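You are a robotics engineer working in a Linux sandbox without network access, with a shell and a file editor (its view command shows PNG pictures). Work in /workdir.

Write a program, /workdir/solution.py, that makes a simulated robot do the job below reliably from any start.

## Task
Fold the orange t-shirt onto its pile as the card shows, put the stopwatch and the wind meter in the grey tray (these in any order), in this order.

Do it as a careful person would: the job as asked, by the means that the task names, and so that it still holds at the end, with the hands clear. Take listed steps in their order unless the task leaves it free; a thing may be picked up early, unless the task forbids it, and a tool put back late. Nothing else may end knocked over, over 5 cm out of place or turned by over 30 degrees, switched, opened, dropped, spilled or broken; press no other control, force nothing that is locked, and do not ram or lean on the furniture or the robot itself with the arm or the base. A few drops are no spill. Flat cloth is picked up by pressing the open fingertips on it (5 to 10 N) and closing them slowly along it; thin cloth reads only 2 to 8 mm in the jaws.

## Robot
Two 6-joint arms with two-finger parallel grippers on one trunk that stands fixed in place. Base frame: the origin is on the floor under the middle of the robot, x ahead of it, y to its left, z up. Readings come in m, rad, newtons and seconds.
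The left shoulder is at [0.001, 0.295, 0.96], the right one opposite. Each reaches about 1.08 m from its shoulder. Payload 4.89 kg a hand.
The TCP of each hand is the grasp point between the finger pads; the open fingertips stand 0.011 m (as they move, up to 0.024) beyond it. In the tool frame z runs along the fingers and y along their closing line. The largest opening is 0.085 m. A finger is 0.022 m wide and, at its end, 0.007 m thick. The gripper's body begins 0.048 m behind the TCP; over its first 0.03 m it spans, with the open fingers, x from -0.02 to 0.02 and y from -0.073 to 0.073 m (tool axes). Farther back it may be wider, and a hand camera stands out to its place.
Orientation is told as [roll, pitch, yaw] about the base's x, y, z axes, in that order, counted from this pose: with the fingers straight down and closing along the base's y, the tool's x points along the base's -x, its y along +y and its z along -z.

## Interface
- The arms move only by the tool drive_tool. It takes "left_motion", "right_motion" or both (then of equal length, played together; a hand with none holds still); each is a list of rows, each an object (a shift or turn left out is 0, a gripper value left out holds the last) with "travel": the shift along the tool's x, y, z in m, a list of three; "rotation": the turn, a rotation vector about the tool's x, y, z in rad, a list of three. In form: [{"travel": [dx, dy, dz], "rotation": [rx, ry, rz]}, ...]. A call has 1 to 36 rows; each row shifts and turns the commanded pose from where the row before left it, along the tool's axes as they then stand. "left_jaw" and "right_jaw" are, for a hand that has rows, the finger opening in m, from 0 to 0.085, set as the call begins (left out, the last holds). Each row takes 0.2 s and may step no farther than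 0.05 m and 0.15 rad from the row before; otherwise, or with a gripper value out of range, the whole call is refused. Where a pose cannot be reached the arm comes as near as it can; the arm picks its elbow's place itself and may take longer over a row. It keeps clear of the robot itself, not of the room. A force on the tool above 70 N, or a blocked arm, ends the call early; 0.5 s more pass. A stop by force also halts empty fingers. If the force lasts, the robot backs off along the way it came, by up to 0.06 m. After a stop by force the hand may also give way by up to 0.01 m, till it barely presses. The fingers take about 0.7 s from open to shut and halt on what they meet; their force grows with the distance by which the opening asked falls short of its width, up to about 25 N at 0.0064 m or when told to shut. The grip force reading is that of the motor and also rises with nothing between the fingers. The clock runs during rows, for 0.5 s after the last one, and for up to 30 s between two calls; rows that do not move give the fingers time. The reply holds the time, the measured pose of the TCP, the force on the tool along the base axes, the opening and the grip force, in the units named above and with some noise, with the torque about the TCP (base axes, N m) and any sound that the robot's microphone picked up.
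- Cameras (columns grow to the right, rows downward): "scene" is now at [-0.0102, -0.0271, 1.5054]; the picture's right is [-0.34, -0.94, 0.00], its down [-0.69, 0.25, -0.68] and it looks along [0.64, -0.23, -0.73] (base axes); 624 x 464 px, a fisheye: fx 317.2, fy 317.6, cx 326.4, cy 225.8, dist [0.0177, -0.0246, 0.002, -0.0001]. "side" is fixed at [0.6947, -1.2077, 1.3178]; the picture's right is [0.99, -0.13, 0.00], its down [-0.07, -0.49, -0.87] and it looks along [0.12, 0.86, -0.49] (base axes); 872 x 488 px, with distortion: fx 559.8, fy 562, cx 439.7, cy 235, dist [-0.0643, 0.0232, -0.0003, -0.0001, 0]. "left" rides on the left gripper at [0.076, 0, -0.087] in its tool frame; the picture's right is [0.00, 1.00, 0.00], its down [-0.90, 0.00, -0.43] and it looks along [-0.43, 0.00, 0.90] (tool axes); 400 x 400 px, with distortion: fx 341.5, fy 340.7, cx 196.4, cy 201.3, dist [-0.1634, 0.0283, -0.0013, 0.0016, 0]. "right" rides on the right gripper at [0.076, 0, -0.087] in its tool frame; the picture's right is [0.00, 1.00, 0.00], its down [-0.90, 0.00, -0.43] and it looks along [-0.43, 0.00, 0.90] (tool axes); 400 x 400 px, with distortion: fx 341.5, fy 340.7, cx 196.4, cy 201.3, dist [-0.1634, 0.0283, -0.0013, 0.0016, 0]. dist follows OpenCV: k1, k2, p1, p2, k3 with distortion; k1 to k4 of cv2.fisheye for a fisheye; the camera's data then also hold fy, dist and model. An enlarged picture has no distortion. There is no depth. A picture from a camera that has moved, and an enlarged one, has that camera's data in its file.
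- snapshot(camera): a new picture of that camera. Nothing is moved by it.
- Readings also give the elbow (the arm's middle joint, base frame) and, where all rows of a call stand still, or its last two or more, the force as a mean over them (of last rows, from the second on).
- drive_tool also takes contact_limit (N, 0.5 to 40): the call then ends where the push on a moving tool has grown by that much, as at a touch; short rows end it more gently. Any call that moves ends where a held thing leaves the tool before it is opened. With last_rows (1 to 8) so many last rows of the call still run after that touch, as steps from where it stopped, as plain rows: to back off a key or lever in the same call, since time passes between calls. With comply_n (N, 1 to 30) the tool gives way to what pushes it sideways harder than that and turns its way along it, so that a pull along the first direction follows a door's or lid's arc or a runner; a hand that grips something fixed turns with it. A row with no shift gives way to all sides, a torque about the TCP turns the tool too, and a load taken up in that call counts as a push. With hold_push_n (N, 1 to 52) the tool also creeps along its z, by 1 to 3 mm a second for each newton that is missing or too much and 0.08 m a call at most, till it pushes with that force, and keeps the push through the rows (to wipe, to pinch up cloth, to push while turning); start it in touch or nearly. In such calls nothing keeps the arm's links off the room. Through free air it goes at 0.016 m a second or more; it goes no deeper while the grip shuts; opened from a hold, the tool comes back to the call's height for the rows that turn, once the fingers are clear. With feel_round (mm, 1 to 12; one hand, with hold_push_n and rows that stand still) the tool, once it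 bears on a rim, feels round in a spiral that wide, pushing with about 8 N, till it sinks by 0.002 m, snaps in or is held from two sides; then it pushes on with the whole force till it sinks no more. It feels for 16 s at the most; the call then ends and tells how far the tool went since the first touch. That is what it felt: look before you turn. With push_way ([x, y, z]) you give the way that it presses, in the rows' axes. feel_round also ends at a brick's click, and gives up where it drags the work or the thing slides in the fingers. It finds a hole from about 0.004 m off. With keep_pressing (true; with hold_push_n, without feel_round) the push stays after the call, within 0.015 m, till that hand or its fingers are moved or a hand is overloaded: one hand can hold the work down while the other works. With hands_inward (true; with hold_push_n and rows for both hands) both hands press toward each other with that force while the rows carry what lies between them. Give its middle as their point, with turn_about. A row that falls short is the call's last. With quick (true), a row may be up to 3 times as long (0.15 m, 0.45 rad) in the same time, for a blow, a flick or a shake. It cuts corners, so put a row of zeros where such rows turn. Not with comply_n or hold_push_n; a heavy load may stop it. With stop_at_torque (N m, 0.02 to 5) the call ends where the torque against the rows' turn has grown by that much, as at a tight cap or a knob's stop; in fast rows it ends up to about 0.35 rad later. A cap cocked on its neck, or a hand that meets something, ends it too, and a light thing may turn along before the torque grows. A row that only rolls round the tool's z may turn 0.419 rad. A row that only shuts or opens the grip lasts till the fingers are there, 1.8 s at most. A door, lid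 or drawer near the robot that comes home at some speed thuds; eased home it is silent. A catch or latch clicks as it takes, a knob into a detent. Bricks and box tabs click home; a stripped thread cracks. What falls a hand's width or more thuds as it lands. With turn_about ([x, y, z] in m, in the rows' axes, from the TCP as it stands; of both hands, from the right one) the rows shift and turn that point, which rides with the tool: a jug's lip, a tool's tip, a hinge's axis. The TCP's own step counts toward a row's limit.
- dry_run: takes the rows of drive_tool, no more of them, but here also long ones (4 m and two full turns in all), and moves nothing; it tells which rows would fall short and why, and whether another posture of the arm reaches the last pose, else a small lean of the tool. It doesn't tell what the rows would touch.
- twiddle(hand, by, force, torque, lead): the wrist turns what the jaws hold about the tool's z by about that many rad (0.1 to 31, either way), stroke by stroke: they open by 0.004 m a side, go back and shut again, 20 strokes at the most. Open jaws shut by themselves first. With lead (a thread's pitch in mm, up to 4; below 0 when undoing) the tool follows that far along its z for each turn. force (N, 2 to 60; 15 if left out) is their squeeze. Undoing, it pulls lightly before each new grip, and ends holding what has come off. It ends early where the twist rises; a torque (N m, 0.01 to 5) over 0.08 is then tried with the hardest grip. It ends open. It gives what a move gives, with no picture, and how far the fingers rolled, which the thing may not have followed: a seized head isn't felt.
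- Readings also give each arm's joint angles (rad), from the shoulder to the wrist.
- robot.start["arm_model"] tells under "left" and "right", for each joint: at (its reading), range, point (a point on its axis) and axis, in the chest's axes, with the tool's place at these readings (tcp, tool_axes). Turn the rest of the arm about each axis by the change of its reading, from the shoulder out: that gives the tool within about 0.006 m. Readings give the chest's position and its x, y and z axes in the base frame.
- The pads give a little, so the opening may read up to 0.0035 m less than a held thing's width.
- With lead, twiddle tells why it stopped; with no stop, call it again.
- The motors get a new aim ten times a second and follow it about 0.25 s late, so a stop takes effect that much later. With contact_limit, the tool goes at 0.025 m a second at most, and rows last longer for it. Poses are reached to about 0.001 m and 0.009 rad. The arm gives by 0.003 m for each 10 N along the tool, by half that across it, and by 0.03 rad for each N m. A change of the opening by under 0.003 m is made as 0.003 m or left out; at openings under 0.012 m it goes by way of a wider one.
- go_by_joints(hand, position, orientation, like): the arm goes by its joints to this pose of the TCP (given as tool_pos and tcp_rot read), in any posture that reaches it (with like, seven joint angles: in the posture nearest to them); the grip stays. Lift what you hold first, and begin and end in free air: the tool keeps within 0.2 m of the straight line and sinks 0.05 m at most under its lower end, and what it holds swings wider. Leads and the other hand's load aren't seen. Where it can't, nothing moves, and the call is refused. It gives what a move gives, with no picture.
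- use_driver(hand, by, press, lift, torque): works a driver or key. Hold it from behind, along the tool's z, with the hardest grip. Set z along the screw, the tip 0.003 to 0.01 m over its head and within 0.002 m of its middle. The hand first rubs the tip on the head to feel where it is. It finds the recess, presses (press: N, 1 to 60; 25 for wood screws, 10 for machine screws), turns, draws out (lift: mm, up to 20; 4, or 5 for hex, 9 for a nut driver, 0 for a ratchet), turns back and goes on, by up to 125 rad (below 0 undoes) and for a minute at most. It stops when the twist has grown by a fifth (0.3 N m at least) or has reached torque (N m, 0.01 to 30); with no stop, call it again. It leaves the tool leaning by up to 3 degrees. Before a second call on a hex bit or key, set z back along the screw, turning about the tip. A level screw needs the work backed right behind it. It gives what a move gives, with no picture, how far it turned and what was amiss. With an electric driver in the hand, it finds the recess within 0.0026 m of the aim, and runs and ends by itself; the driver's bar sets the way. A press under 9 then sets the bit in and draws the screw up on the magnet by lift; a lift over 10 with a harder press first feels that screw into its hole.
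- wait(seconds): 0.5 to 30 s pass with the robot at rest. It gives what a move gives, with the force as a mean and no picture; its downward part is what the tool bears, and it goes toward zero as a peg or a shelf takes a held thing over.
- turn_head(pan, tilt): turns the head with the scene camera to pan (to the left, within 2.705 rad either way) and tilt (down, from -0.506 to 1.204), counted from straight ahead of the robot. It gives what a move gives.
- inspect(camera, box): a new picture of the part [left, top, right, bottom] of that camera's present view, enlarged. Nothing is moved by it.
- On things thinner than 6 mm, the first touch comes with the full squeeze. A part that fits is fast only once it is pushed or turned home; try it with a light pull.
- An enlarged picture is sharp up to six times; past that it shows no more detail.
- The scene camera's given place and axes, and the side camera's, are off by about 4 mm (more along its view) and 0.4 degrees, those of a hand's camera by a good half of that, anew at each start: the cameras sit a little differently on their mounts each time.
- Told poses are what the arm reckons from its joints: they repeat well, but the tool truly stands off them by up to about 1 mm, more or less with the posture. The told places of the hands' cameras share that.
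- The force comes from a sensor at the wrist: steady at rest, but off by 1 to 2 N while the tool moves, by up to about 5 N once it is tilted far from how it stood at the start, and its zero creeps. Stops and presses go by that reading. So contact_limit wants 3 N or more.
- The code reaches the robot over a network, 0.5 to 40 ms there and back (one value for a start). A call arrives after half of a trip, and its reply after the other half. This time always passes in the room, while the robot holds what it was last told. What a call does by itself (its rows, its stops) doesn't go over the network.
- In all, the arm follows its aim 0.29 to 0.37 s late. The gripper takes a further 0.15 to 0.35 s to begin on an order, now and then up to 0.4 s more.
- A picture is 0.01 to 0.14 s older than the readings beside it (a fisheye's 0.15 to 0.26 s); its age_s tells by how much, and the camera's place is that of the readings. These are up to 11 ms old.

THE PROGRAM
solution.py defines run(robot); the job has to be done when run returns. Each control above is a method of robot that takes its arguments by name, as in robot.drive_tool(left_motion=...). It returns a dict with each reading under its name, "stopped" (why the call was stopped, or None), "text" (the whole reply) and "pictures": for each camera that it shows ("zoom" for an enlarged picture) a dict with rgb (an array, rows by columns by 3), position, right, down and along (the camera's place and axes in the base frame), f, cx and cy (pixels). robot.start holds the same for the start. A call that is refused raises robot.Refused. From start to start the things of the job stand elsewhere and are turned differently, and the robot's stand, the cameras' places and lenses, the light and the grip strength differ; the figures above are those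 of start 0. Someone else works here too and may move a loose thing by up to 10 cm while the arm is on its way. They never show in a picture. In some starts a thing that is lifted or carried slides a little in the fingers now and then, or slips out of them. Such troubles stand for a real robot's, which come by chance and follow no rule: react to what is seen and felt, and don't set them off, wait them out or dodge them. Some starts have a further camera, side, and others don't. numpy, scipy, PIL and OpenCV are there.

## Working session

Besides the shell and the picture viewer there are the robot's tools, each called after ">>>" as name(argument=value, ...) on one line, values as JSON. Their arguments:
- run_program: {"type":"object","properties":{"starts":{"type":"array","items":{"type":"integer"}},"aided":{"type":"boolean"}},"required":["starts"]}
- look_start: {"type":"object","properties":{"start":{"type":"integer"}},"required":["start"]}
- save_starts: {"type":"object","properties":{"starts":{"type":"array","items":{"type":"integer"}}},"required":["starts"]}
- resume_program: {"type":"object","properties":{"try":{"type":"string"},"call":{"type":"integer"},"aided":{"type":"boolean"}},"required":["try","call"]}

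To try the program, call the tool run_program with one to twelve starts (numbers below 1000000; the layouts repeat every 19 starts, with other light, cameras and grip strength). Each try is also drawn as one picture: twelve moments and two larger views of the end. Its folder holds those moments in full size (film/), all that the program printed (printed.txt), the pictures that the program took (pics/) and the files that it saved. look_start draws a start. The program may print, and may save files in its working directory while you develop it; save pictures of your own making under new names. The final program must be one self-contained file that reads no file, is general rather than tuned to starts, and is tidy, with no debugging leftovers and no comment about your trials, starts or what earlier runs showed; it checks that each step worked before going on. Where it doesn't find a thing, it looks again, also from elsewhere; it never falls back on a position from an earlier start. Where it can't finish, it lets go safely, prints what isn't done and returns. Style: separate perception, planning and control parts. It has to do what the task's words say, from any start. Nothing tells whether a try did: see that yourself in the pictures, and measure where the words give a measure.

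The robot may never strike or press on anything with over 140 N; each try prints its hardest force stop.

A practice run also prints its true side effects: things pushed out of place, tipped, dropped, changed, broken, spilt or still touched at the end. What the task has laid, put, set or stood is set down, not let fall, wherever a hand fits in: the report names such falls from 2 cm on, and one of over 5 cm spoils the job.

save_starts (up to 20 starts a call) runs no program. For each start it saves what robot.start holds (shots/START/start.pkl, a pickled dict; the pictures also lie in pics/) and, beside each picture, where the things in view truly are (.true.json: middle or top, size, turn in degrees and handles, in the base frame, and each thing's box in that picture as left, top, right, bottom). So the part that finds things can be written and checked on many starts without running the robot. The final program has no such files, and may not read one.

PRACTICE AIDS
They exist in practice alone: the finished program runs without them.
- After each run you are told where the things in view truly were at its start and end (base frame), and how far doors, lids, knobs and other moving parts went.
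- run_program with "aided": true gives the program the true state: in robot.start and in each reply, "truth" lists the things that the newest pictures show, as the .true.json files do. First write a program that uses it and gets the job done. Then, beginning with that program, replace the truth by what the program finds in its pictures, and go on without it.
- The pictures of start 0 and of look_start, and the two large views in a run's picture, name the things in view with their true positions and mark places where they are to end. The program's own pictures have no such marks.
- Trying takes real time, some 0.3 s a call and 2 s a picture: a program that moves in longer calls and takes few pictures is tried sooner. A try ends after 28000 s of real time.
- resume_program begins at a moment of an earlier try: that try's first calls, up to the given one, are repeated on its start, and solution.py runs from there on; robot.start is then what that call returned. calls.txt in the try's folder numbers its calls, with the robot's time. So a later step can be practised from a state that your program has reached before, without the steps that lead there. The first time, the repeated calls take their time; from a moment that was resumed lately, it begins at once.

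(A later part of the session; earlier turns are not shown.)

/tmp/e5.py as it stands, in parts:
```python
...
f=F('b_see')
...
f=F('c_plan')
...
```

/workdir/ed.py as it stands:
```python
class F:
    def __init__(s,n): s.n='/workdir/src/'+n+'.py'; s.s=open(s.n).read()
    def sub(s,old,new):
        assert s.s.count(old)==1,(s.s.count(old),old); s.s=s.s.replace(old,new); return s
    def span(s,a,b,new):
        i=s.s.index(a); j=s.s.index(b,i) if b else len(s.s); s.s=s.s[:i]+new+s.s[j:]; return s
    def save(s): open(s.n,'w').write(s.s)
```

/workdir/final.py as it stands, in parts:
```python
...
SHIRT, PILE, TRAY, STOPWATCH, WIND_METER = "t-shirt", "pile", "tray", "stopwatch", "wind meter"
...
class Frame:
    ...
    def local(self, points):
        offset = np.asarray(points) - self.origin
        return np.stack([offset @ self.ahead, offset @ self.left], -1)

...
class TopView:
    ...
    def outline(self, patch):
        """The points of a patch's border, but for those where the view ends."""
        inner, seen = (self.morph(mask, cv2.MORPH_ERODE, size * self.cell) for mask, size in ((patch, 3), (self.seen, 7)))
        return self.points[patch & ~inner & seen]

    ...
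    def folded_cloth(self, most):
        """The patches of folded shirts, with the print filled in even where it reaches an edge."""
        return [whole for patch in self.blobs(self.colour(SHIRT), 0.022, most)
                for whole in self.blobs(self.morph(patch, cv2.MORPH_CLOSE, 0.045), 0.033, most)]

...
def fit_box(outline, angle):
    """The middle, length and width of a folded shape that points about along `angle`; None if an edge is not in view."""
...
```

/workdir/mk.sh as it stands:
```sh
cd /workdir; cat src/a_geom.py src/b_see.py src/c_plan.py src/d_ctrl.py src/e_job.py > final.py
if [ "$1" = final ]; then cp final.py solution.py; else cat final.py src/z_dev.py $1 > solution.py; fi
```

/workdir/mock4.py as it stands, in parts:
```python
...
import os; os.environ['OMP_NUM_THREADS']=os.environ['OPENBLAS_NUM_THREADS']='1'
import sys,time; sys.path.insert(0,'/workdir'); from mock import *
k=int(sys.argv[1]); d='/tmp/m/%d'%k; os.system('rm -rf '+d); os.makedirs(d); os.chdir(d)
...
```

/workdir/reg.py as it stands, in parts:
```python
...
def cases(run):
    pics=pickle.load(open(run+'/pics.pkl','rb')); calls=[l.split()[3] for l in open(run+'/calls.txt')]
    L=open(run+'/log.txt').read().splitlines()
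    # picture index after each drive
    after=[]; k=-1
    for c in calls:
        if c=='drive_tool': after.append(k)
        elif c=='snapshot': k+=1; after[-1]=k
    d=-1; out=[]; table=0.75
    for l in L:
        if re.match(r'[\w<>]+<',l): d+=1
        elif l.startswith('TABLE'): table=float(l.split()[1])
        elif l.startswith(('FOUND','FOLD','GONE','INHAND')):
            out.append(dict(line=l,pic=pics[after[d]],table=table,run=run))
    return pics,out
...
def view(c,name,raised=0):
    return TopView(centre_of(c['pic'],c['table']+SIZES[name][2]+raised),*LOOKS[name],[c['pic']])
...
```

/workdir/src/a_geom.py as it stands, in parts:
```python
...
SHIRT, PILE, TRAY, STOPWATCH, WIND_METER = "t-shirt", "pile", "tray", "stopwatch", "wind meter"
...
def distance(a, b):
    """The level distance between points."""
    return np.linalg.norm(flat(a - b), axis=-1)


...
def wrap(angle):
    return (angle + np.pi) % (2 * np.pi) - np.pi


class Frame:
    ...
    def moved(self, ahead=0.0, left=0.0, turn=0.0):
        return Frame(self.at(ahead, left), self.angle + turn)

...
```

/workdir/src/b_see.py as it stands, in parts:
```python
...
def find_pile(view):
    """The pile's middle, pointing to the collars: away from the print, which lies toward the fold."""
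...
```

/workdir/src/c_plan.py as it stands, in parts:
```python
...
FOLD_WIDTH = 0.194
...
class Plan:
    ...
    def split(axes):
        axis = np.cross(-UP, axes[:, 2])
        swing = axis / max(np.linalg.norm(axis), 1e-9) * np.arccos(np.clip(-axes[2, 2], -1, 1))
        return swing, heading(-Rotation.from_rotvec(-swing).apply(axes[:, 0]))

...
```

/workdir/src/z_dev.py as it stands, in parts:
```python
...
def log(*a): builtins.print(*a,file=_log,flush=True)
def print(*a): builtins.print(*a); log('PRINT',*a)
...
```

View /tmp/s.png

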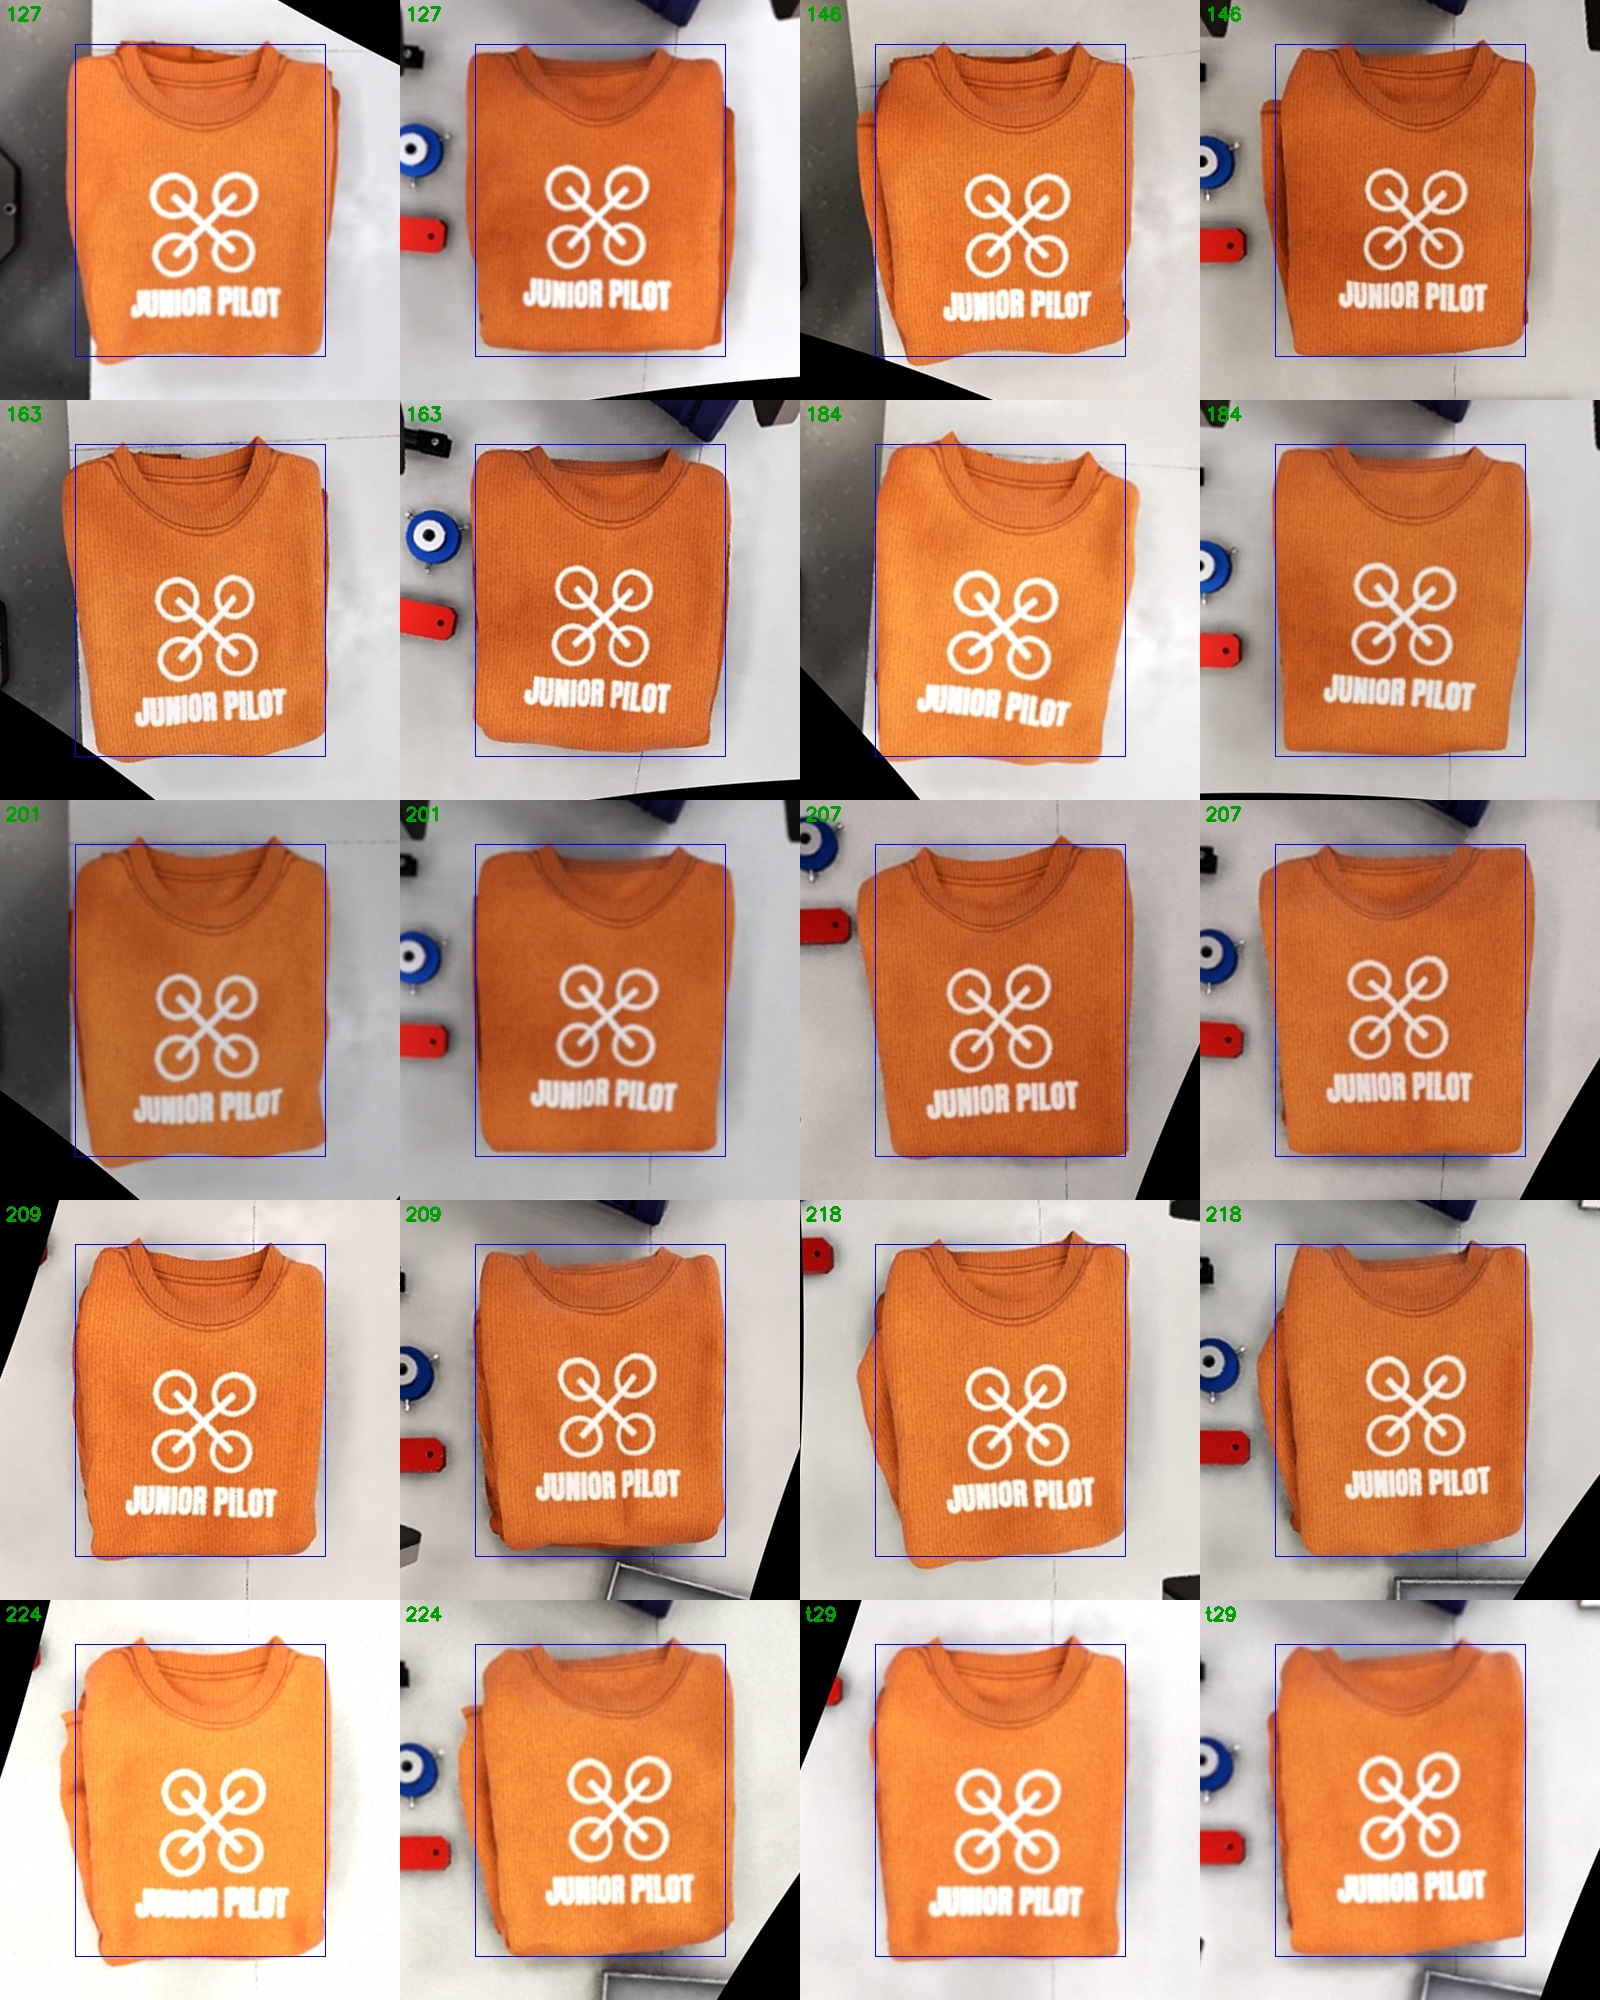

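View /tmp/s5.png

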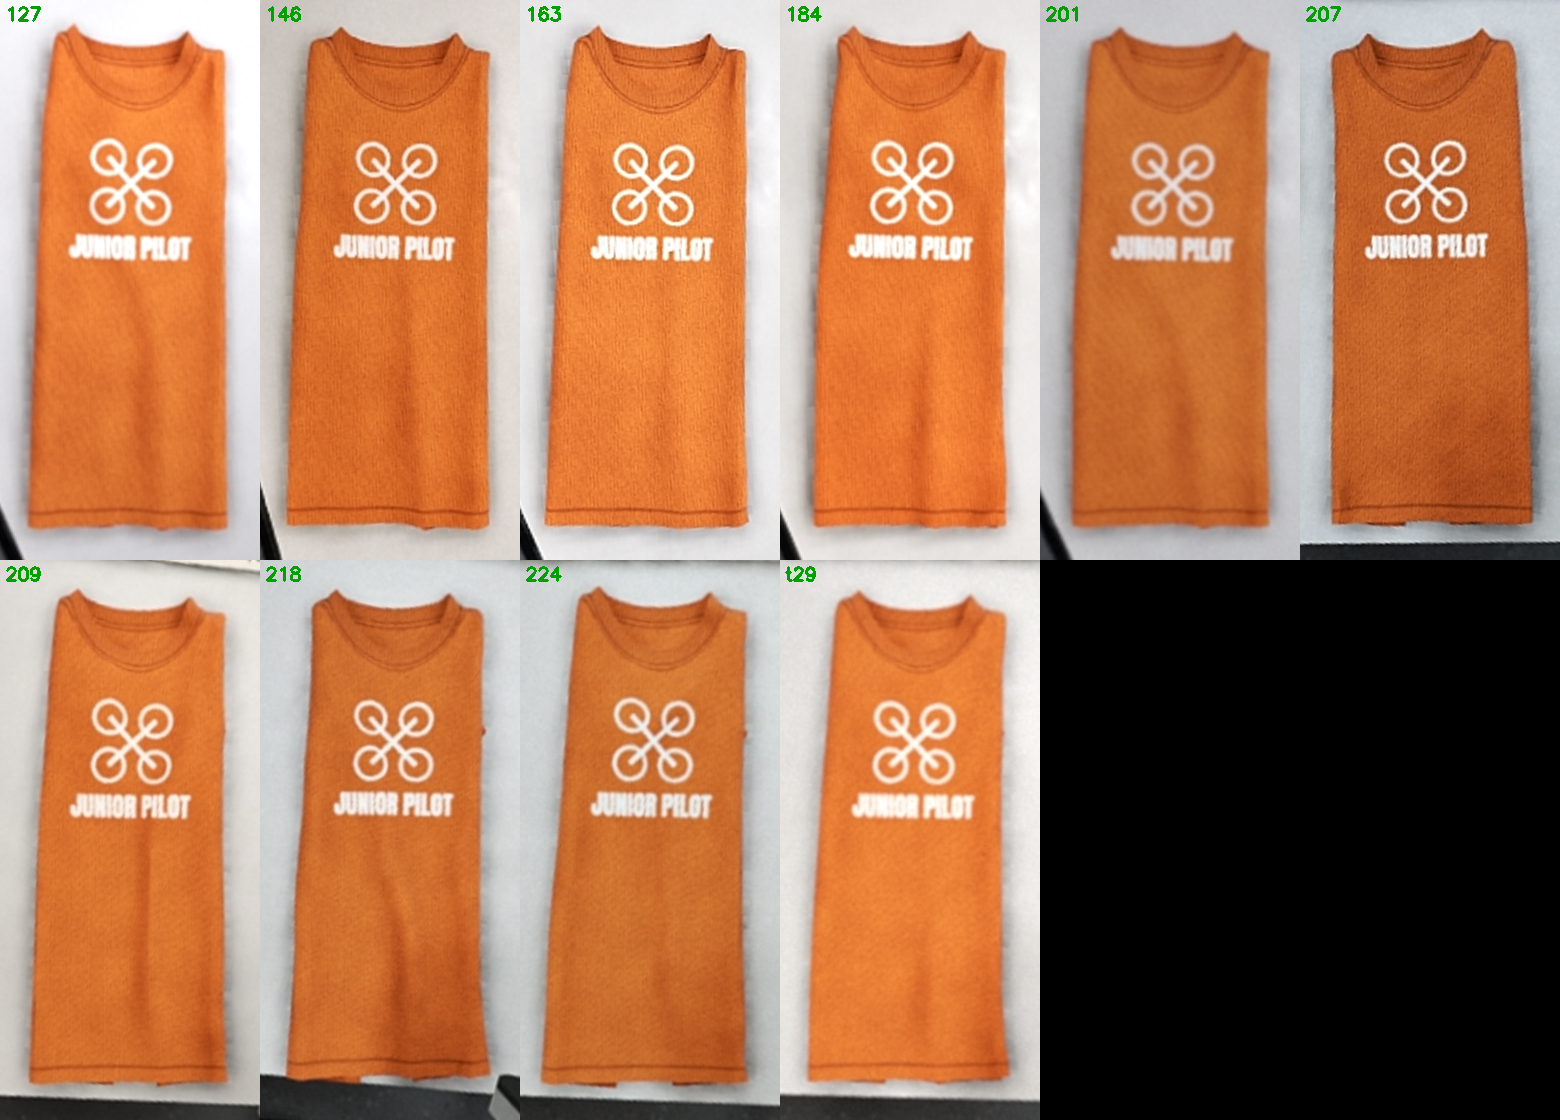

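```bash
cd /workdir && export OMP_NUM_THREADS=1 OPENBLAS_NUM_THREADS=1; cat > /tmp/r6.py <<'E'
import os,sys; os.chdir('/workdir'); exec(open('reg.py').read())
R=[]
for run in sys.argv[1:]:
    if not os.path.exists(run+'/pics.pkl'): continue
    L=open(run+'/log.txt').read().splitlines(); T=[l for l in L if l.startswith('TRUE')]
    if not T: continue
    pics,cs=cases(run); F=[c for c in cs if c['line'].startswith('FOLD')]
    if len(F)!=3: continue
    c=F[0]; D=int(run.split('start')[1])%19 in(8,11,13)
    ang=np.radians(float(re.findall(r'(-?\d+)\]',c['line'])[0])+45*D)
    v=view(c,SHIRT,0.004); o=v.outline(v.folded_cloth(0.3)[0]); f,l,w=fit_box(o,ang); x,y=f.local(o).T
    sl=[np.degrees(np.polyfit(x[m],y[m],1)[0]) for m in ((abs(x)<0.42*l)&(y>0),(abs(x)<0.42*l)&(y<0))]
    m=(x<-0.4*l)&(abs(y)<0.3*w); hem=-np.degrees(np.polyfit(y[m],x[m],1)[0])
    mid=[np.mean([np.median(y[(abs(x-a)<0.02)&(s*y>0)]) for s in(1,-1)]) for a in(-0.2,0,0.17)]
    q=ast.literal_eval(T[0][T[0].index('[['):]); hm=(q[0][1]+q[1][1])/2; nk=q[4][1]; sv=(q[2][1]+q[3][1])/2
    side=[l for l in L if l.startswith('LAYOUT')][0].split('] ')[1].split()[0]
    print(run[5:].ljust(13),'D' if D else 'N',side.rjust(2),'w %.0f slopes %5.1f %5.1f bis %5.1f hemline %5.1f'%(1000*w,*sl,np.mean(sl),hem),'mid',np.round(1000*np.array(mid)),'hem %4.0f neck %4.0f sleeves %4.0f div %4.0f  hemgap %d'%(hm,nk,sv,hm-nk,q[0][1]-q[1][1]),flush=True)
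    R.append((D,np.mean(sl),hem,hm-nk,int(side)))
R=np.array(R,float)
for D in(0,1):
    r=R[(R[:,0]==D)&(R[:,4]<0)]; print(D,len(r),'bis',np.polyfit(r[:,1],r[:,3],1),np.corrcoef(r[:,1],r[:,3])[0,1],'hem',np.polyfit(r[:,2],r[:,3],1),np.corrcoef(r[:,2],r[:,3])[0,1])
E
python3 /tmp/r6.py runs/035_* runs/036_* runs/038_* runs/039_*
```

```text
035_start112  N  1 w 192 slopes   0.0  -0.1 bis  -0.0 hemline  -0.6 mid [ 3. -1.  2.] hem   -2 neck   -4 sleeves  -27 div    2  hemgap 60
035_start113  N -1 w 190 slopes  -1.9   0.2 bis  -0.8 hemline   0.8 mid [ 1. -0. -4.] hem   19 neck    3 sleeves   29 div   16  hemgap 88
035_start114  N -1 w 188 slopes  -1.6  -0.0 bis  -0.8 hemline   1.3 mid [-1.  0. -4.] hem   -2 neck   12 sleeves   30 div  -14  hemgap 64
035_start115  N -1 w 186 slopes  -0.4   0.2 bis  -0.1 hemline  -0.4 mid [-3.  1. -2.] hem   21 neck   -6 sleeves   38 div   27  hemgap 52
035_start116  N -1 w 187 slopes  -0.2   0.3 bis   0.1 hemline  -0.6 mid [-1.  0.  0.] hem   27 neck   -1 sleeves   30 div   28  hemgap 72
035_start117  N -1 w 188 slopes   0.1  -1.1 bis  -0.5 hemline   0.4 mid [-1.  0. -2.] hem   32 neck   -9 sleeves   19 div   40  hemgap 103
035_start118  N -1 w 192 slopes  -1.9   0.7 bis  -0.6 hemline   1.4 mid [-0. -0. -3.] hem    5 neck    7 sleeves   30 div   -2  hemgap 70
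035_start125  D -1 w 194 slopes  -0.6  -0.2 bis  -0.4 hemline  -1.0 mid [-1.  0. -2.] hem   13 neck   22 sleeves   27 div   -9  hemgap 106
035_start127  D -1 w 200 slopes  -1.6   0.1 bis  -0.7 hemline   0.4 mid [ 1. -0. -3.] hem   13 neck  -24 sleeves    6 div   37  hemgap 106
035_start141  D -1 w 190 slopes  -1.5  -0.0 bis  -0.8 hemline   0.6 mid [ 0.  0. -3.] hem  -16 neck   19 sleeves    8 div  -35  hemgap 72
035_start46   D -1 w 192 slopes  -1.8   0.0 bis  -0.9 hemline   0.9 mid [ 1.  0. -2.] hem   17 neck    3 sleeves   40 div   14  hemgap 106
036_start117  N -1 w 191 slopes  -2.3   0.1 bis  -1.1 hemline   1.0 mid [ 3. -0. -3.] hem   26 neck    4 sleeves   14 div   22  hemgap 88
036_start119  N -1 w 185 slopes  -0.6   0.4 bis  -0.1 hemline  -0.1 mid [-1.  1. -1.] hem   22 neck    6 sleeves   48 div   16  hemgap 45
036_start122  D -1 w 197 slopes  -1.3   0.2 bis  -0.5 hemline  -0.1 mid [-1. -0. -3.] hem    8 neck   13 sleeves   14 div   -4  hemgap 109
036_start125  D -1 w 197 slopes  -1.0   0.2 bis  -0.4 hemline   0.5 mid [-1.  1. -2.] hem    6 neck   18 sleeves   20 div  -12  hemgap 89
036_start144  D -1 w 190 slopes  -0.0  -0.2 bis  -0.1 hemline   0.6 mid [-2.  1. -1.] hem    8 neck   17 sleeves   30 div  -10  hemgap 87
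036_start160  D -1 w 196 slopes  -1.4   0.1 bis  -0.7 hemline  -0.2 mid [-1.  0. -3.] hem   -4 neck    8 sleeves   21 div  -12  hemgap 85
036_start163  D -1 w 189 slopes  -0.4  -0.0 bis  -0.2 hemline   0.2 mid [-1.  0. -1.] hem    0 neck   11 sleeves   21 div  -10  hemgap 77
036_start29   N -1 w 186 slopes   1.5  -0.1 bis   0.7 hemline   3.4 mid [-10.   1.  -1.] hem   10 neck   21 sleeves   36 div  -12  hemgap 15
036_start44   N  1 w 194 slopes  -0.1   1.3 bis   0.6 hemline  -1.1 mid [ 1. -1.  5.] hem   10 neck   -4 sleeves  -30 div   14  hemgap 77
038_start127  D -1 w 193 slopes  -0.7  -0.0 bis  -0.3 hemline   0.6 mid [-0.  0. -1.] hem   12 neck   16 sleeves   16 div   -4  hemgap 99
038_start146  D -1 w 195 slopes  -1.3   0.1 bis  -0.6 hemline   0.1 mid [-1. -0. -3.] hem   15 neck   23 sleeves   24 div   -8  hemgap 96
038_start163  D -1 w 197 slopes  -1.8  -0.3 bis  -1.0 hemline   0.3 mid [-0.  0. -5.] hem   -3 neck    9 sleeves   30 div  -12  hemgap 80
038_start179  D -1 w 193 slopes  -1.3  -0.1 bis  -0.7 hemline  -0.1 mid [-1.  0. -3.] hem    6 neck    4 sleeves   22 div    2  hemgap 101
038_start184  D -1 w 193 slopes  -1.3   0.4 bis  -0.4 hemline   0.2 mid [ 0. -0. -2.] hem   -6 neck    7 sleeves    8 div  -14  hemgap 123
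038_start201  D -1 w 190 slopes  -0.1  -0.0 bis  -0.1 hemline   0.5 mid [-2.  1. -1.] hem  -32 neck  -12 sleeves   -8 div  -20  hemgap 109
038_start207  N  1 w 195 slopes  -0.3   0.6 bis   0.1 hemline   0.7 mid [ 1. -1.  2.] hem   26 neck    5 sleeves   -4 div   20  hemgap 89
038_start209  N -1 w 187 slopes  -0.8   0.2 bis  -0.3 hemline  -0.1 mid [-2.  1. -3.] hem   -2 neck  -14 sleeves   40 div   12  hemgap 69
038_start213  N -1 w 192 slopes  -1.8   1.2 bis  -0.3 hemline   1.9 mid [1. 0. 0.] hem    9 neck    0 sleeves   13 div    9  hemgap 76
038_start218  N -1 w 184 slopes  -1.1  -0.1 bis  -0.6 hemline  -0.4 mid [-1.  1. -4.] hem   20 neck   -2 sleeves   32 div   22  hemgap 67
038_start224  N -1 w 191 slopes  -2.9   0.1 bis  -1.4 hemline   2.9 mid [ 4.  0. -6.] hem   24 neck   -7 sleeves   16 div   32  hemgap 109
038_start29   N -1 w 186 slopes  -2.6   0.1 bis  -1.3 hemline  -0.2 mid [ 2. -0. -6.] hem    5 neck  -11 sleeves   24 div   16  hemgap 30
039_start127  D -1 w 186 slopes  -2.4   0.3 bis  -1.1 hemline  -1.2 mid [ 3.  0. -4.] hem   12 neck   18 sleeves   29 div   -6  hemgap 66
039_start146  D -1 w 191 slopes  -2.9   0.0 bis  -1.4 hemline  -2.3 mid [ 2.  0. -6.] hem   -3 neck  -13 sleeves   44 div   10  hemgap 114
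039_start163  D -1 w 186 slopes  -3.0  -0.0 bis  -1.5 hemline  -1.5 mid [ 4.  0. -5.] hem    6 neck   15 sleeves   42 div  -10  hemgap 95
039_start184  D -1 w 183 slopes  -3.1   0.0 bis  -1.5 hemline  -1.5 mid [ 1. -0. -7.] hem  -14 neck    2 sleeves   18 div  -16  hemgap 72
039_start201  D -1 w 188 slopes  -2.2   0.1 bis  -1.1 hemline  -0.7 mid [ 0.  0. -5.] hem    0 neck   -3 sleeves   38 div    3  hemgap 82
039_start207  N  1 w 192 slopes  -0.9   1.7 bis   0.4 hemline  -0.3 mid [-0. -0.  3.] hem   12 neck    4 sleeves    4 div    8  hemgap 79
039_start209  N -1 w 183 slopes  -3.0   0.1 bis  -1.4 hemline  -0.9 mid [ 2.  0. -7.] hem   12 neck   -2 sleeves   32 div   14  hemgap 73
039_start218  N -1 w 178 slopes  -3.8  -0.2 bis  -2.0 hemline   2.6 mid [ 4.  0. -7.] hem   26 neck  -13 sleeves   40 div   38  hemgap 105
039_start224  N -1 w 183 slopes  -4.5  -0.0 bis  -2.2 hemline   0.7 mid [ 5.  1. -8.] hem   24 neck   -8 sleeves   44 div   32  hemgap 116
039_start29   N -1 w 180 slopes  -3.5   0.3 bis  -1.6 hemline  -0.5 mid [ 2.  0. -6.] hem   10 neck   -5 sleeves   37 div   16  hemgap 75
0 18 bis [-8.31116964 10.56672877] -0.41578108389528423 hem [-2.44163026 19.03089558] -0.20734516037651293
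1 20 bis [ -5.9599565  -10.03201885] -0.1820976374805964 hem [-1.10384378 -5.90306912] -0.06740881595325834
```

```bash
cd /workdir && export OMP_NUM_THREADS=1 OPENBLAS_NUM_THREADS=1; cp old/pre_taper/*.py src/; PYTHONPATH=. python3 - <<'E'
from ed import F
f=F('c_plan')
f.sub("FOLD_WIDTH = 0.194\n","FOLD_WIDTH = 0.185               # less than the card's width, for the side folds spread while the strip hangs\n")
f.sub("""    lay = [(0.0, 0.39, 0, 0.4), (-0.035, 0.36, 0, 0.4), (-0.13, 0.275, 0, 0.4), (turn, 0.222, 0, 0.4),
           (turn, 0.197, 0, 0.4), (-0.15, 0.147, 0.15, 0.4), (-0.09, 0.087, 0.3, 0.4), (-0.04, 0.04, 0.45, 0.4),
""","""    lay = [(0.013, 0.382, 0, 0.4), (-0.022, 0.352, 0, 0.4), (-0.118, 0.266, 0, 0.4), (turn, 0.213, 0, 0.4),
           (turn, 0.188, 0, 0.4), (-0.144, 0.14, 0.15, 0.4), (-0.086, 0.083, 0.3, 0.4), (-0.038, 0.038, 0.45, 0.4),
""")
f.sub("(0.45, 0.35), (0.7, 0.39)]","(0.45, 0.345), (0.7, 0.385)]")
f.save()
f=F('e_job')
f.sub("abs(width - 0.2) < 0.025 and","-0.02 < width - FOLD_WIDTH < 0.03 and")
f.save()
f=F('b_see')
f.sub("""    local = frame.local(outline)
    low, high = np.percentile(local, [4, 96], axis=0)
    x, y = (local - (low + high) / 2).T
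    sides, ends = np.abs(x) < 0.4 * (high - low)[0], np.abs(y) < 0.4 * (high - low)[1]
    edges = local[sides & (y < 0), 1], local[sides & (y > 0), 1], local[ends & (x < 0), 0], local[ends & (x > 0), 0]
    if min(map(len, edges)) < 15:
        return None
    right, left, near, far = (np.percentile(edge, share) for edge, share in zip(edges, (50, 50, 15, 92)))
""","""    low, high = np.percentile(frame.local(outline), [4, 96], axis=0)
    x, y = (frame.local(outline) - (low + high) / 2).T
    sides, ends = np.abs(x) < 0.4 * (high - low)[0], np.abs(y) < 0.4 * (high - low)[1]
    edges = sides & (y < 0), sides & (y > 0), ends & (x < 0), ends & (x > 0)
    if min(map(np.sum, edges)) < 15:
        return None
    slant = np.mean([np.polyfit(x[edge], y[edge], 1)[0] for edge in edges[:2]])      # midway between sides that taper
    frame = frame.moved(turn=np.clip(slant, -0.07, 0.07))
    x, y = frame.local(outline).T
    right, left, near, far = (np.percentile(values[edge], share)
                              for values, edge, share in zip((y, y, x, x), edges, (50, 50, 15, 92)))
""")
f.save()
E
cat > /tmp/r7.py <<'E'
import os,sys; os.chdir('/workdir'); exec(open('reg.py').read())
old={}; exec(open('old/pre_taper/a_geom.py').read()+open('old/pre_taper/b_see.py').read(),old)
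B,Pk=[],[]
for run in sys.argv[1:]:
    if not os.path.exists(run+'/pics.pkl'): continue
    pics,cs=cases(run); n=0; D=int(run.split('start')[1])%19 in(8,11,13)
    for c in cs:
        n+=c['line'].startswith('FOLD')
        m=re.match(r'FOUND pile .*err \[ *(\S+) +(\S+) *\] (\S+)',c['line'])
        if not m: continue
        v=view(c,PILE,0.017*(n>=3)); a=old['find_pile'](v); b=find_pile(v)
        if not a or not b: print(run,a,b); continue
        e=float(m[3]); (Pk if n>=3 else B).append((n,e,e+np.degrees(wrap(b.angle-a.angle)),1000*distance(a.origin,b.origin)))
B,Pk=np.array(B),np.array(Pk)
for t,A in(('bare home',B[B[:,0]==0]),('bare moved',B[B[:,0]>0]),('packet',Pk)): print(t,len(A),'old %.1f+-%.1f new %.1f+-%.1f'%(A[:,1].mean(),A[:,1].std(),A[:,2].mean(),A[:,2].std()),'max',np.abs(A[:,1:]).max(0).round(1))
E
python3 /tmp/r7.py runs/036_* runs/038_* runs/039_*
```

```text
bare home 35 old -0.8+-0.7 new -0.4+-0.8 max [2.  2.2 0.7]
bare moved 62 old -1.1+-0.8 new -0.6+-0.8 max [3.  1.9 0.8]
packet 128 old -2.3+-2.4 new -1.4+-2.7 max [7.  7.4 2.8]
```

```bash
cd /workdir && export OMP_NUM_THREADS=1 OPENBLAS_NUM_THREADS=1; for r in runs/039_start{127,146,163,184,201} runs/038_start{127,146,163,179,184,201}; do echo $r; grep -E "^FOUND pile|^TRUE" $r/log.txt | cut -c1-135 | sed -n '2,5p;$p'; done; sh mk.sh; for k in 13 5; do SLIP=0.0 python3 mock4.py $k >/dev/null 2>&1; grep -E "WARN|Trace|PRINT|LAYOUT|plan_sides|plan_halv|END" /tmp/m/$k/log.txt; done
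```

```text
runs/039_start127
FOUND pile [0.97, 0.399, 0] err [ 0. -1.] -1 top [0.971, 0.4, 1] low [0.98, 0.405, -1] m_26
FOUND pile [0.702, 0.229, 85] err [ 1. -1.] -1 top [0.702, 0.23, 86] low [0.702, 0.24, 84] m_27
TRUE  top 0.045 [-23.   7.] [[66, 45, 10], [59, -21, 15], [24, 66, 37], [31, -8, 19], [98, 18, 2]]
FOUND pile [0.779, 0.417, 55] err [-7.  1.] 1 top [0.783, 0.41, 54] low [0.78, 0.419, 53] m_30
TRUE  top 0.037 [ 4. 15.] [[94, 45, 12], [86, -20, 10], [57, 71, 26], [56, -8, 14], [126, 17, -9]]
runs/039_start146
FOUND pile [0.972, 0.407, 0] err [ 0. -0.] -1 top [0.972, 0.408, 1] low [0.982, 0.413, -1] m_27
FOUND pile [0.715, 0.254, 87] err [-1. -2.] -1 top [0.716, 0.255, 88] low [0.715, 0.265, 85] m_28
TRUE  top 0.038 [-22.   3.] [[56, 54, 10], [45, -60, 16], [30, 59, 31], [36, 30, 15], [101, -13, 2]]
FOUND pile [0.773, 0.43, 61] err [-1. -2.] -1 top [0.775, 0.431, 62] low [0.77, 0.439, 60] m_31
TRUE  top 0.032 [-4.  7.] [[84, 52, 9], [63, -61, 12], [53, 60, 22], [63, 31, 10], [123, -16, 0]]
runs/039_start163
FOUND pile [0.966, 0.403, 1] err [ 0. -1.] 0 top [0.967, 0.404, 1] low [0.976, 0.408, -1] m_26
FOUND pile [0.707, 0.222, 85] err [ 0. -0.] -2 top [0.707, 0.222, 87] low [0.707, 0.232, 84] m_27
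TRUE  top 0.038 [-19.   5.] [[77, 53, 7], [77, -42, 5], [26, 69, 25], [40, 16, 11], [109, 15, 2]]
FOUND pile [0.783, 0.422, 60] err [-4.  6.] -0 top [0.782, 0.416, 60] low [0.777, 0.423, 59] m_30
TRUE  top 0.031 [5. 9.] [[107, 48, 7], [97, -49, 5], [56, 67, 18], [66, 13, 9], [129, 7, -11]]
runs/039_start184
FOUND pile [0.966, 0.404, 0] err [-1. -1.] -1 top [0.968, 0.404, 1] low [0.977, 0.409, -1] m_38
FOUND pile [0.706, 0.229, 85] err [-0. -2.] -2 top [0.708, 0.23, 87] low [0.707, 0.239, 84] m_39
TRUE  top 0.040 [-20.   3.] [[62, 22, 6], [51, -50, 10], [31, 65, 27], [33, -29, 11], [108, 2, 2]]
FOUND pile [0.778, 0.425, 66] err [-2.  5.] 3 top [0.776, 0.421, 63] low [0.772, 0.429, 61] m_42
TRUE  top 0.034 [ 2. -1.] [[89, 12, 6], [73, -60, 8], [57, 58, 17], [58, -36, 10], [128, -9, -10]]
runs/039_start201
FOUND pile [0.969, 0.407, -1] err [-1. -2.] -2 top [0.971, 0.408, 1] low [0.98, 0.412, -1] m_38
FOUND pile [0.71, 0.223, 87] err [ 0. -2.] -2 top [0.712, 0.225, 89] low [0.708, 0.234, 87] m_39
TRUE  top 0.039 [-23.   2.] [[64, 41, 4], [66, -41, 6], [29, 58, 20], [28, 19, 6], [110, -3, 2]]
FOUND pile [0.782, 0.424, 61] err [-0.  4.] -1 top [0.779, 0.421, 61] low [0.774, 0.429, 60] m_42
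TRUE  top 0.030 [1. 3.] [[90, 35, 4], [87, -49, 5], [58, 55, 17], [51, 14, 5], [128, -12, -11]]
runs/038_start127
FOUND pile [0.97, 0.4, -1] err [0. 0.] -2 top [0.97, 0.4, 1] low [0.979, 0.405, -1] m_26
FOUND pile [0.705, 0.226, 86] err [1. 0.] -1 top [0.704, 0.227, 87] low [0.704, 0.236, 85] m_27
TRUE  top 0.045 [-22.   2.] [[69, 62, 7], [50, -37, 17], [37, 41, 12], [56, -8, 7], [103, 16, 2]]
FOUND pile [0.78, 0.422, 56] err [-4.  4.] -2 top [0.78, 0.416, 58] low [0.776, 0.425, 57] m_30
TRUE  top 0.033 [-0.  6.] [[95, 58, 5], [69, -38, 16], [64, 39, 13], [77, -10, 7], [126, 10, -7]]
runs/038_start146
FOUND pile [0.97, 0.407, 0] err [-1. -1.] -1 top [0.972, 0.408, 1] low [0.981, 0.413, -1] m_26
FOUND pile [0.696, 0.223, 88] err [-0. -2.] -0 top [0.697, 0.224, 88] low [0.695, 0.233, 86] m_27
TRUE  top 0.038 [-23.   5.] [[74, 63, 6], [49, -33, 14], [32, 50, 22], [21, -1, 15], [102, 23, 2]]
FOUND pile [0.772, 0.435, 62] err [-5.  4.] 2 top [0.772, 0.429, 60] low [0.768, 0.436, 59] m_30
TRUE  top 0.031 [1. 5.] [[103, 53, 5], [73, -41, 12], [60, 47, 21], [44, -7, 9], [126, 12, -9]]
runs/038_start163
FOUND pile [0.966, 0.404, 0] err [-1. -1.] -1 top [0.968, 0.404, 1] low [0.976, 0.409, -1] m_26
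FOUND pile [0.696, 0.218, 86] err [ 1. -1.] -2 top [0.696, 0.219, 88] low [0.695, 0.229, 86] m_27
TRUE  top 0.037 [-23.   1.] [[74, 37, 7], [56, -43, 4], [23, 45, 21], [35, 14, 8], [103, 9, 2]]
FOUND pile [0.783, 0.426, 58] err [-2.  4.] -1 top [0.782, 0.422, 59] low [0.777, 0.429, 58] m_30
TRUE  top 0.030 [1. 1.] [[102, 30, 7], [79, -48, 4], [49, 43, 15], [60, 9, 5], [125, 1, -6]]
runs/038_start179
FOUND pile [0.966, 0.406, 0] err [-0. -1.] -1 top [0.967, 0.406, 1] low [0.975, 0.41, -1] m_26
FOUND pile [0.707, 0.222, 87] err [ 1. -1.] -1 top [0.706, 0.223, 88] low [0.705, 0.232, 85] m_27
TRUE  top 0.040 [-25.   1.] [[69, 57, 5], [38, -44, 11], [37, 31, 22], [33, 13, 6], [101, 4, 2]]
FOUND pile [0.785, 0.422, 59] err [2. 4.] -2 top [0.781, 0.421, 61] low [0.776, 0.428, 60] m_30
TRUE  top 0.032 [-2.  1.] [[96, 52, 5], [60, -50, 11], [63, 28, 19], [56, 10, 5], [125, -5, -3]]
runs/038_start184
FOUND pile [0.967, 0.404, 0] err [-0. -1.] -1 top [0.968, 0.404, 1] low [0.978, 0.409, -1] m_26
FOUND pile [0.692, 0.254, 86] err [-0. -2.] -2 top [0.694, 0.255, 88] low [0.693, 0.264, 85] m_27
TRUE  top 0.041 [-21.  -1.] [[67, 55, 5], [71, -68, 11], [46, 30, 14], [28, -14, 5], [105, 7, 2]]
FOUND pile [0.762, 0.451, 57] err [-2.  4.] -5 top [0.76, 0.447, 62] low [0.755, 0.454, 61] m_30
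TRUE  top 0.034 [-1. -6.] [[90, 43, 5], [87, -79, 11], [69, 21, 12], [47, -24, 5], [126, -7, -5]]
runs/038_start201
FOUND pile [0.969, 0.407, -1] err [-0. -3.] -2 top [0.971, 0.409, 1] low [0.979, 0.413, -1] m_26
FOUND pile [0.693, 0.198, 73] err [ 0. -3.] -2 top [0.695, 0.201, 74] low [0.695, 0.211, 71] m_27
TRUE  top 0.037 [-21.  -8.] [[63, 23, 6], [64, -86, 2], [59, 18, 11], [33, -35, 6], [111, -12, 2]]
FOUND pile [0.82, 0.354, 41] err [12.  1.] -1 top [0.811, 0.362, 42] low [0.811, 0.37, 41] m_30
TRUE  top 0.031 [-3. -9.] [[84, 19, 6], [85, -98, 3], [80, 12, 11], [50, -40, 6], [128, -18, -9]]
plan plan_sides_in cost 0.88 slack -0.000 {'right': 1, 'left': 1} right cpu 3.0
plan plan_halving cost 0.60 slack -0.000 {'left': 1, 'right': -1} left cpu 7.8
LAYOUT [0.776, -0.208, 60] -1 right [0.706, 0.22, 91] ('left', 'right') cpu 12
plan plan_sides_in cost 0.87 slack -0.000 {'right': 1, 'left': 1} right cpu 0.2
plan plan_halving cost 0.43 slack -0.000 {'left': 1, 'right': -1} left cpu 0.4
END
PRINT WORLD 13 {'pile': ([0.977, 0.41, 1], [0.976, 0.411, 1]), 'tray': ([0.701, 0.314, 2], [0.701, 0.314, 2]), 'stopwatch': ([0.83, -0.232, -20], [0.7, 0.352, -87]), 'wind meter': ([0.891, -0.337, 85], [0.697, 0.285, 2])} t 490 cpu 91
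plan plan_sides_in cost 0.61 slack -0.000 {'left': -1, 'right': 1} left cpu 4.3
plan plan_halving cost 0.31 slack -0.000 {'right': 1, 'left': -1} right cpu 5.4
LAYOUT [0.854, 0.035, 0] -1 left [0.788, 0.403, 1] ('right', 'left') cpu 13
plan plan_sides_in cost 0.58 slack -0.000 {'left': -1, 'right': 1} left cpu 0.7
plan plan_halving cost 0.25 slack -0.000 {'right': 1, 'left': -1} right cpu 0.4
END
PRINT WORLD 5 {'pile': ([0.973, 0.411, 1], [0.973, 0.409, 1]), 'tray': ([0.715, 0.337, 7], [0.715, 0.337, 7]), 'stopwatch': ([0.793, -0.245, -171], [0.718, 0.319, -84]), 'wind meter': ([0.92, -0.365, -95], [0.706, 0.366, -173])} t 365 cpu 73
```

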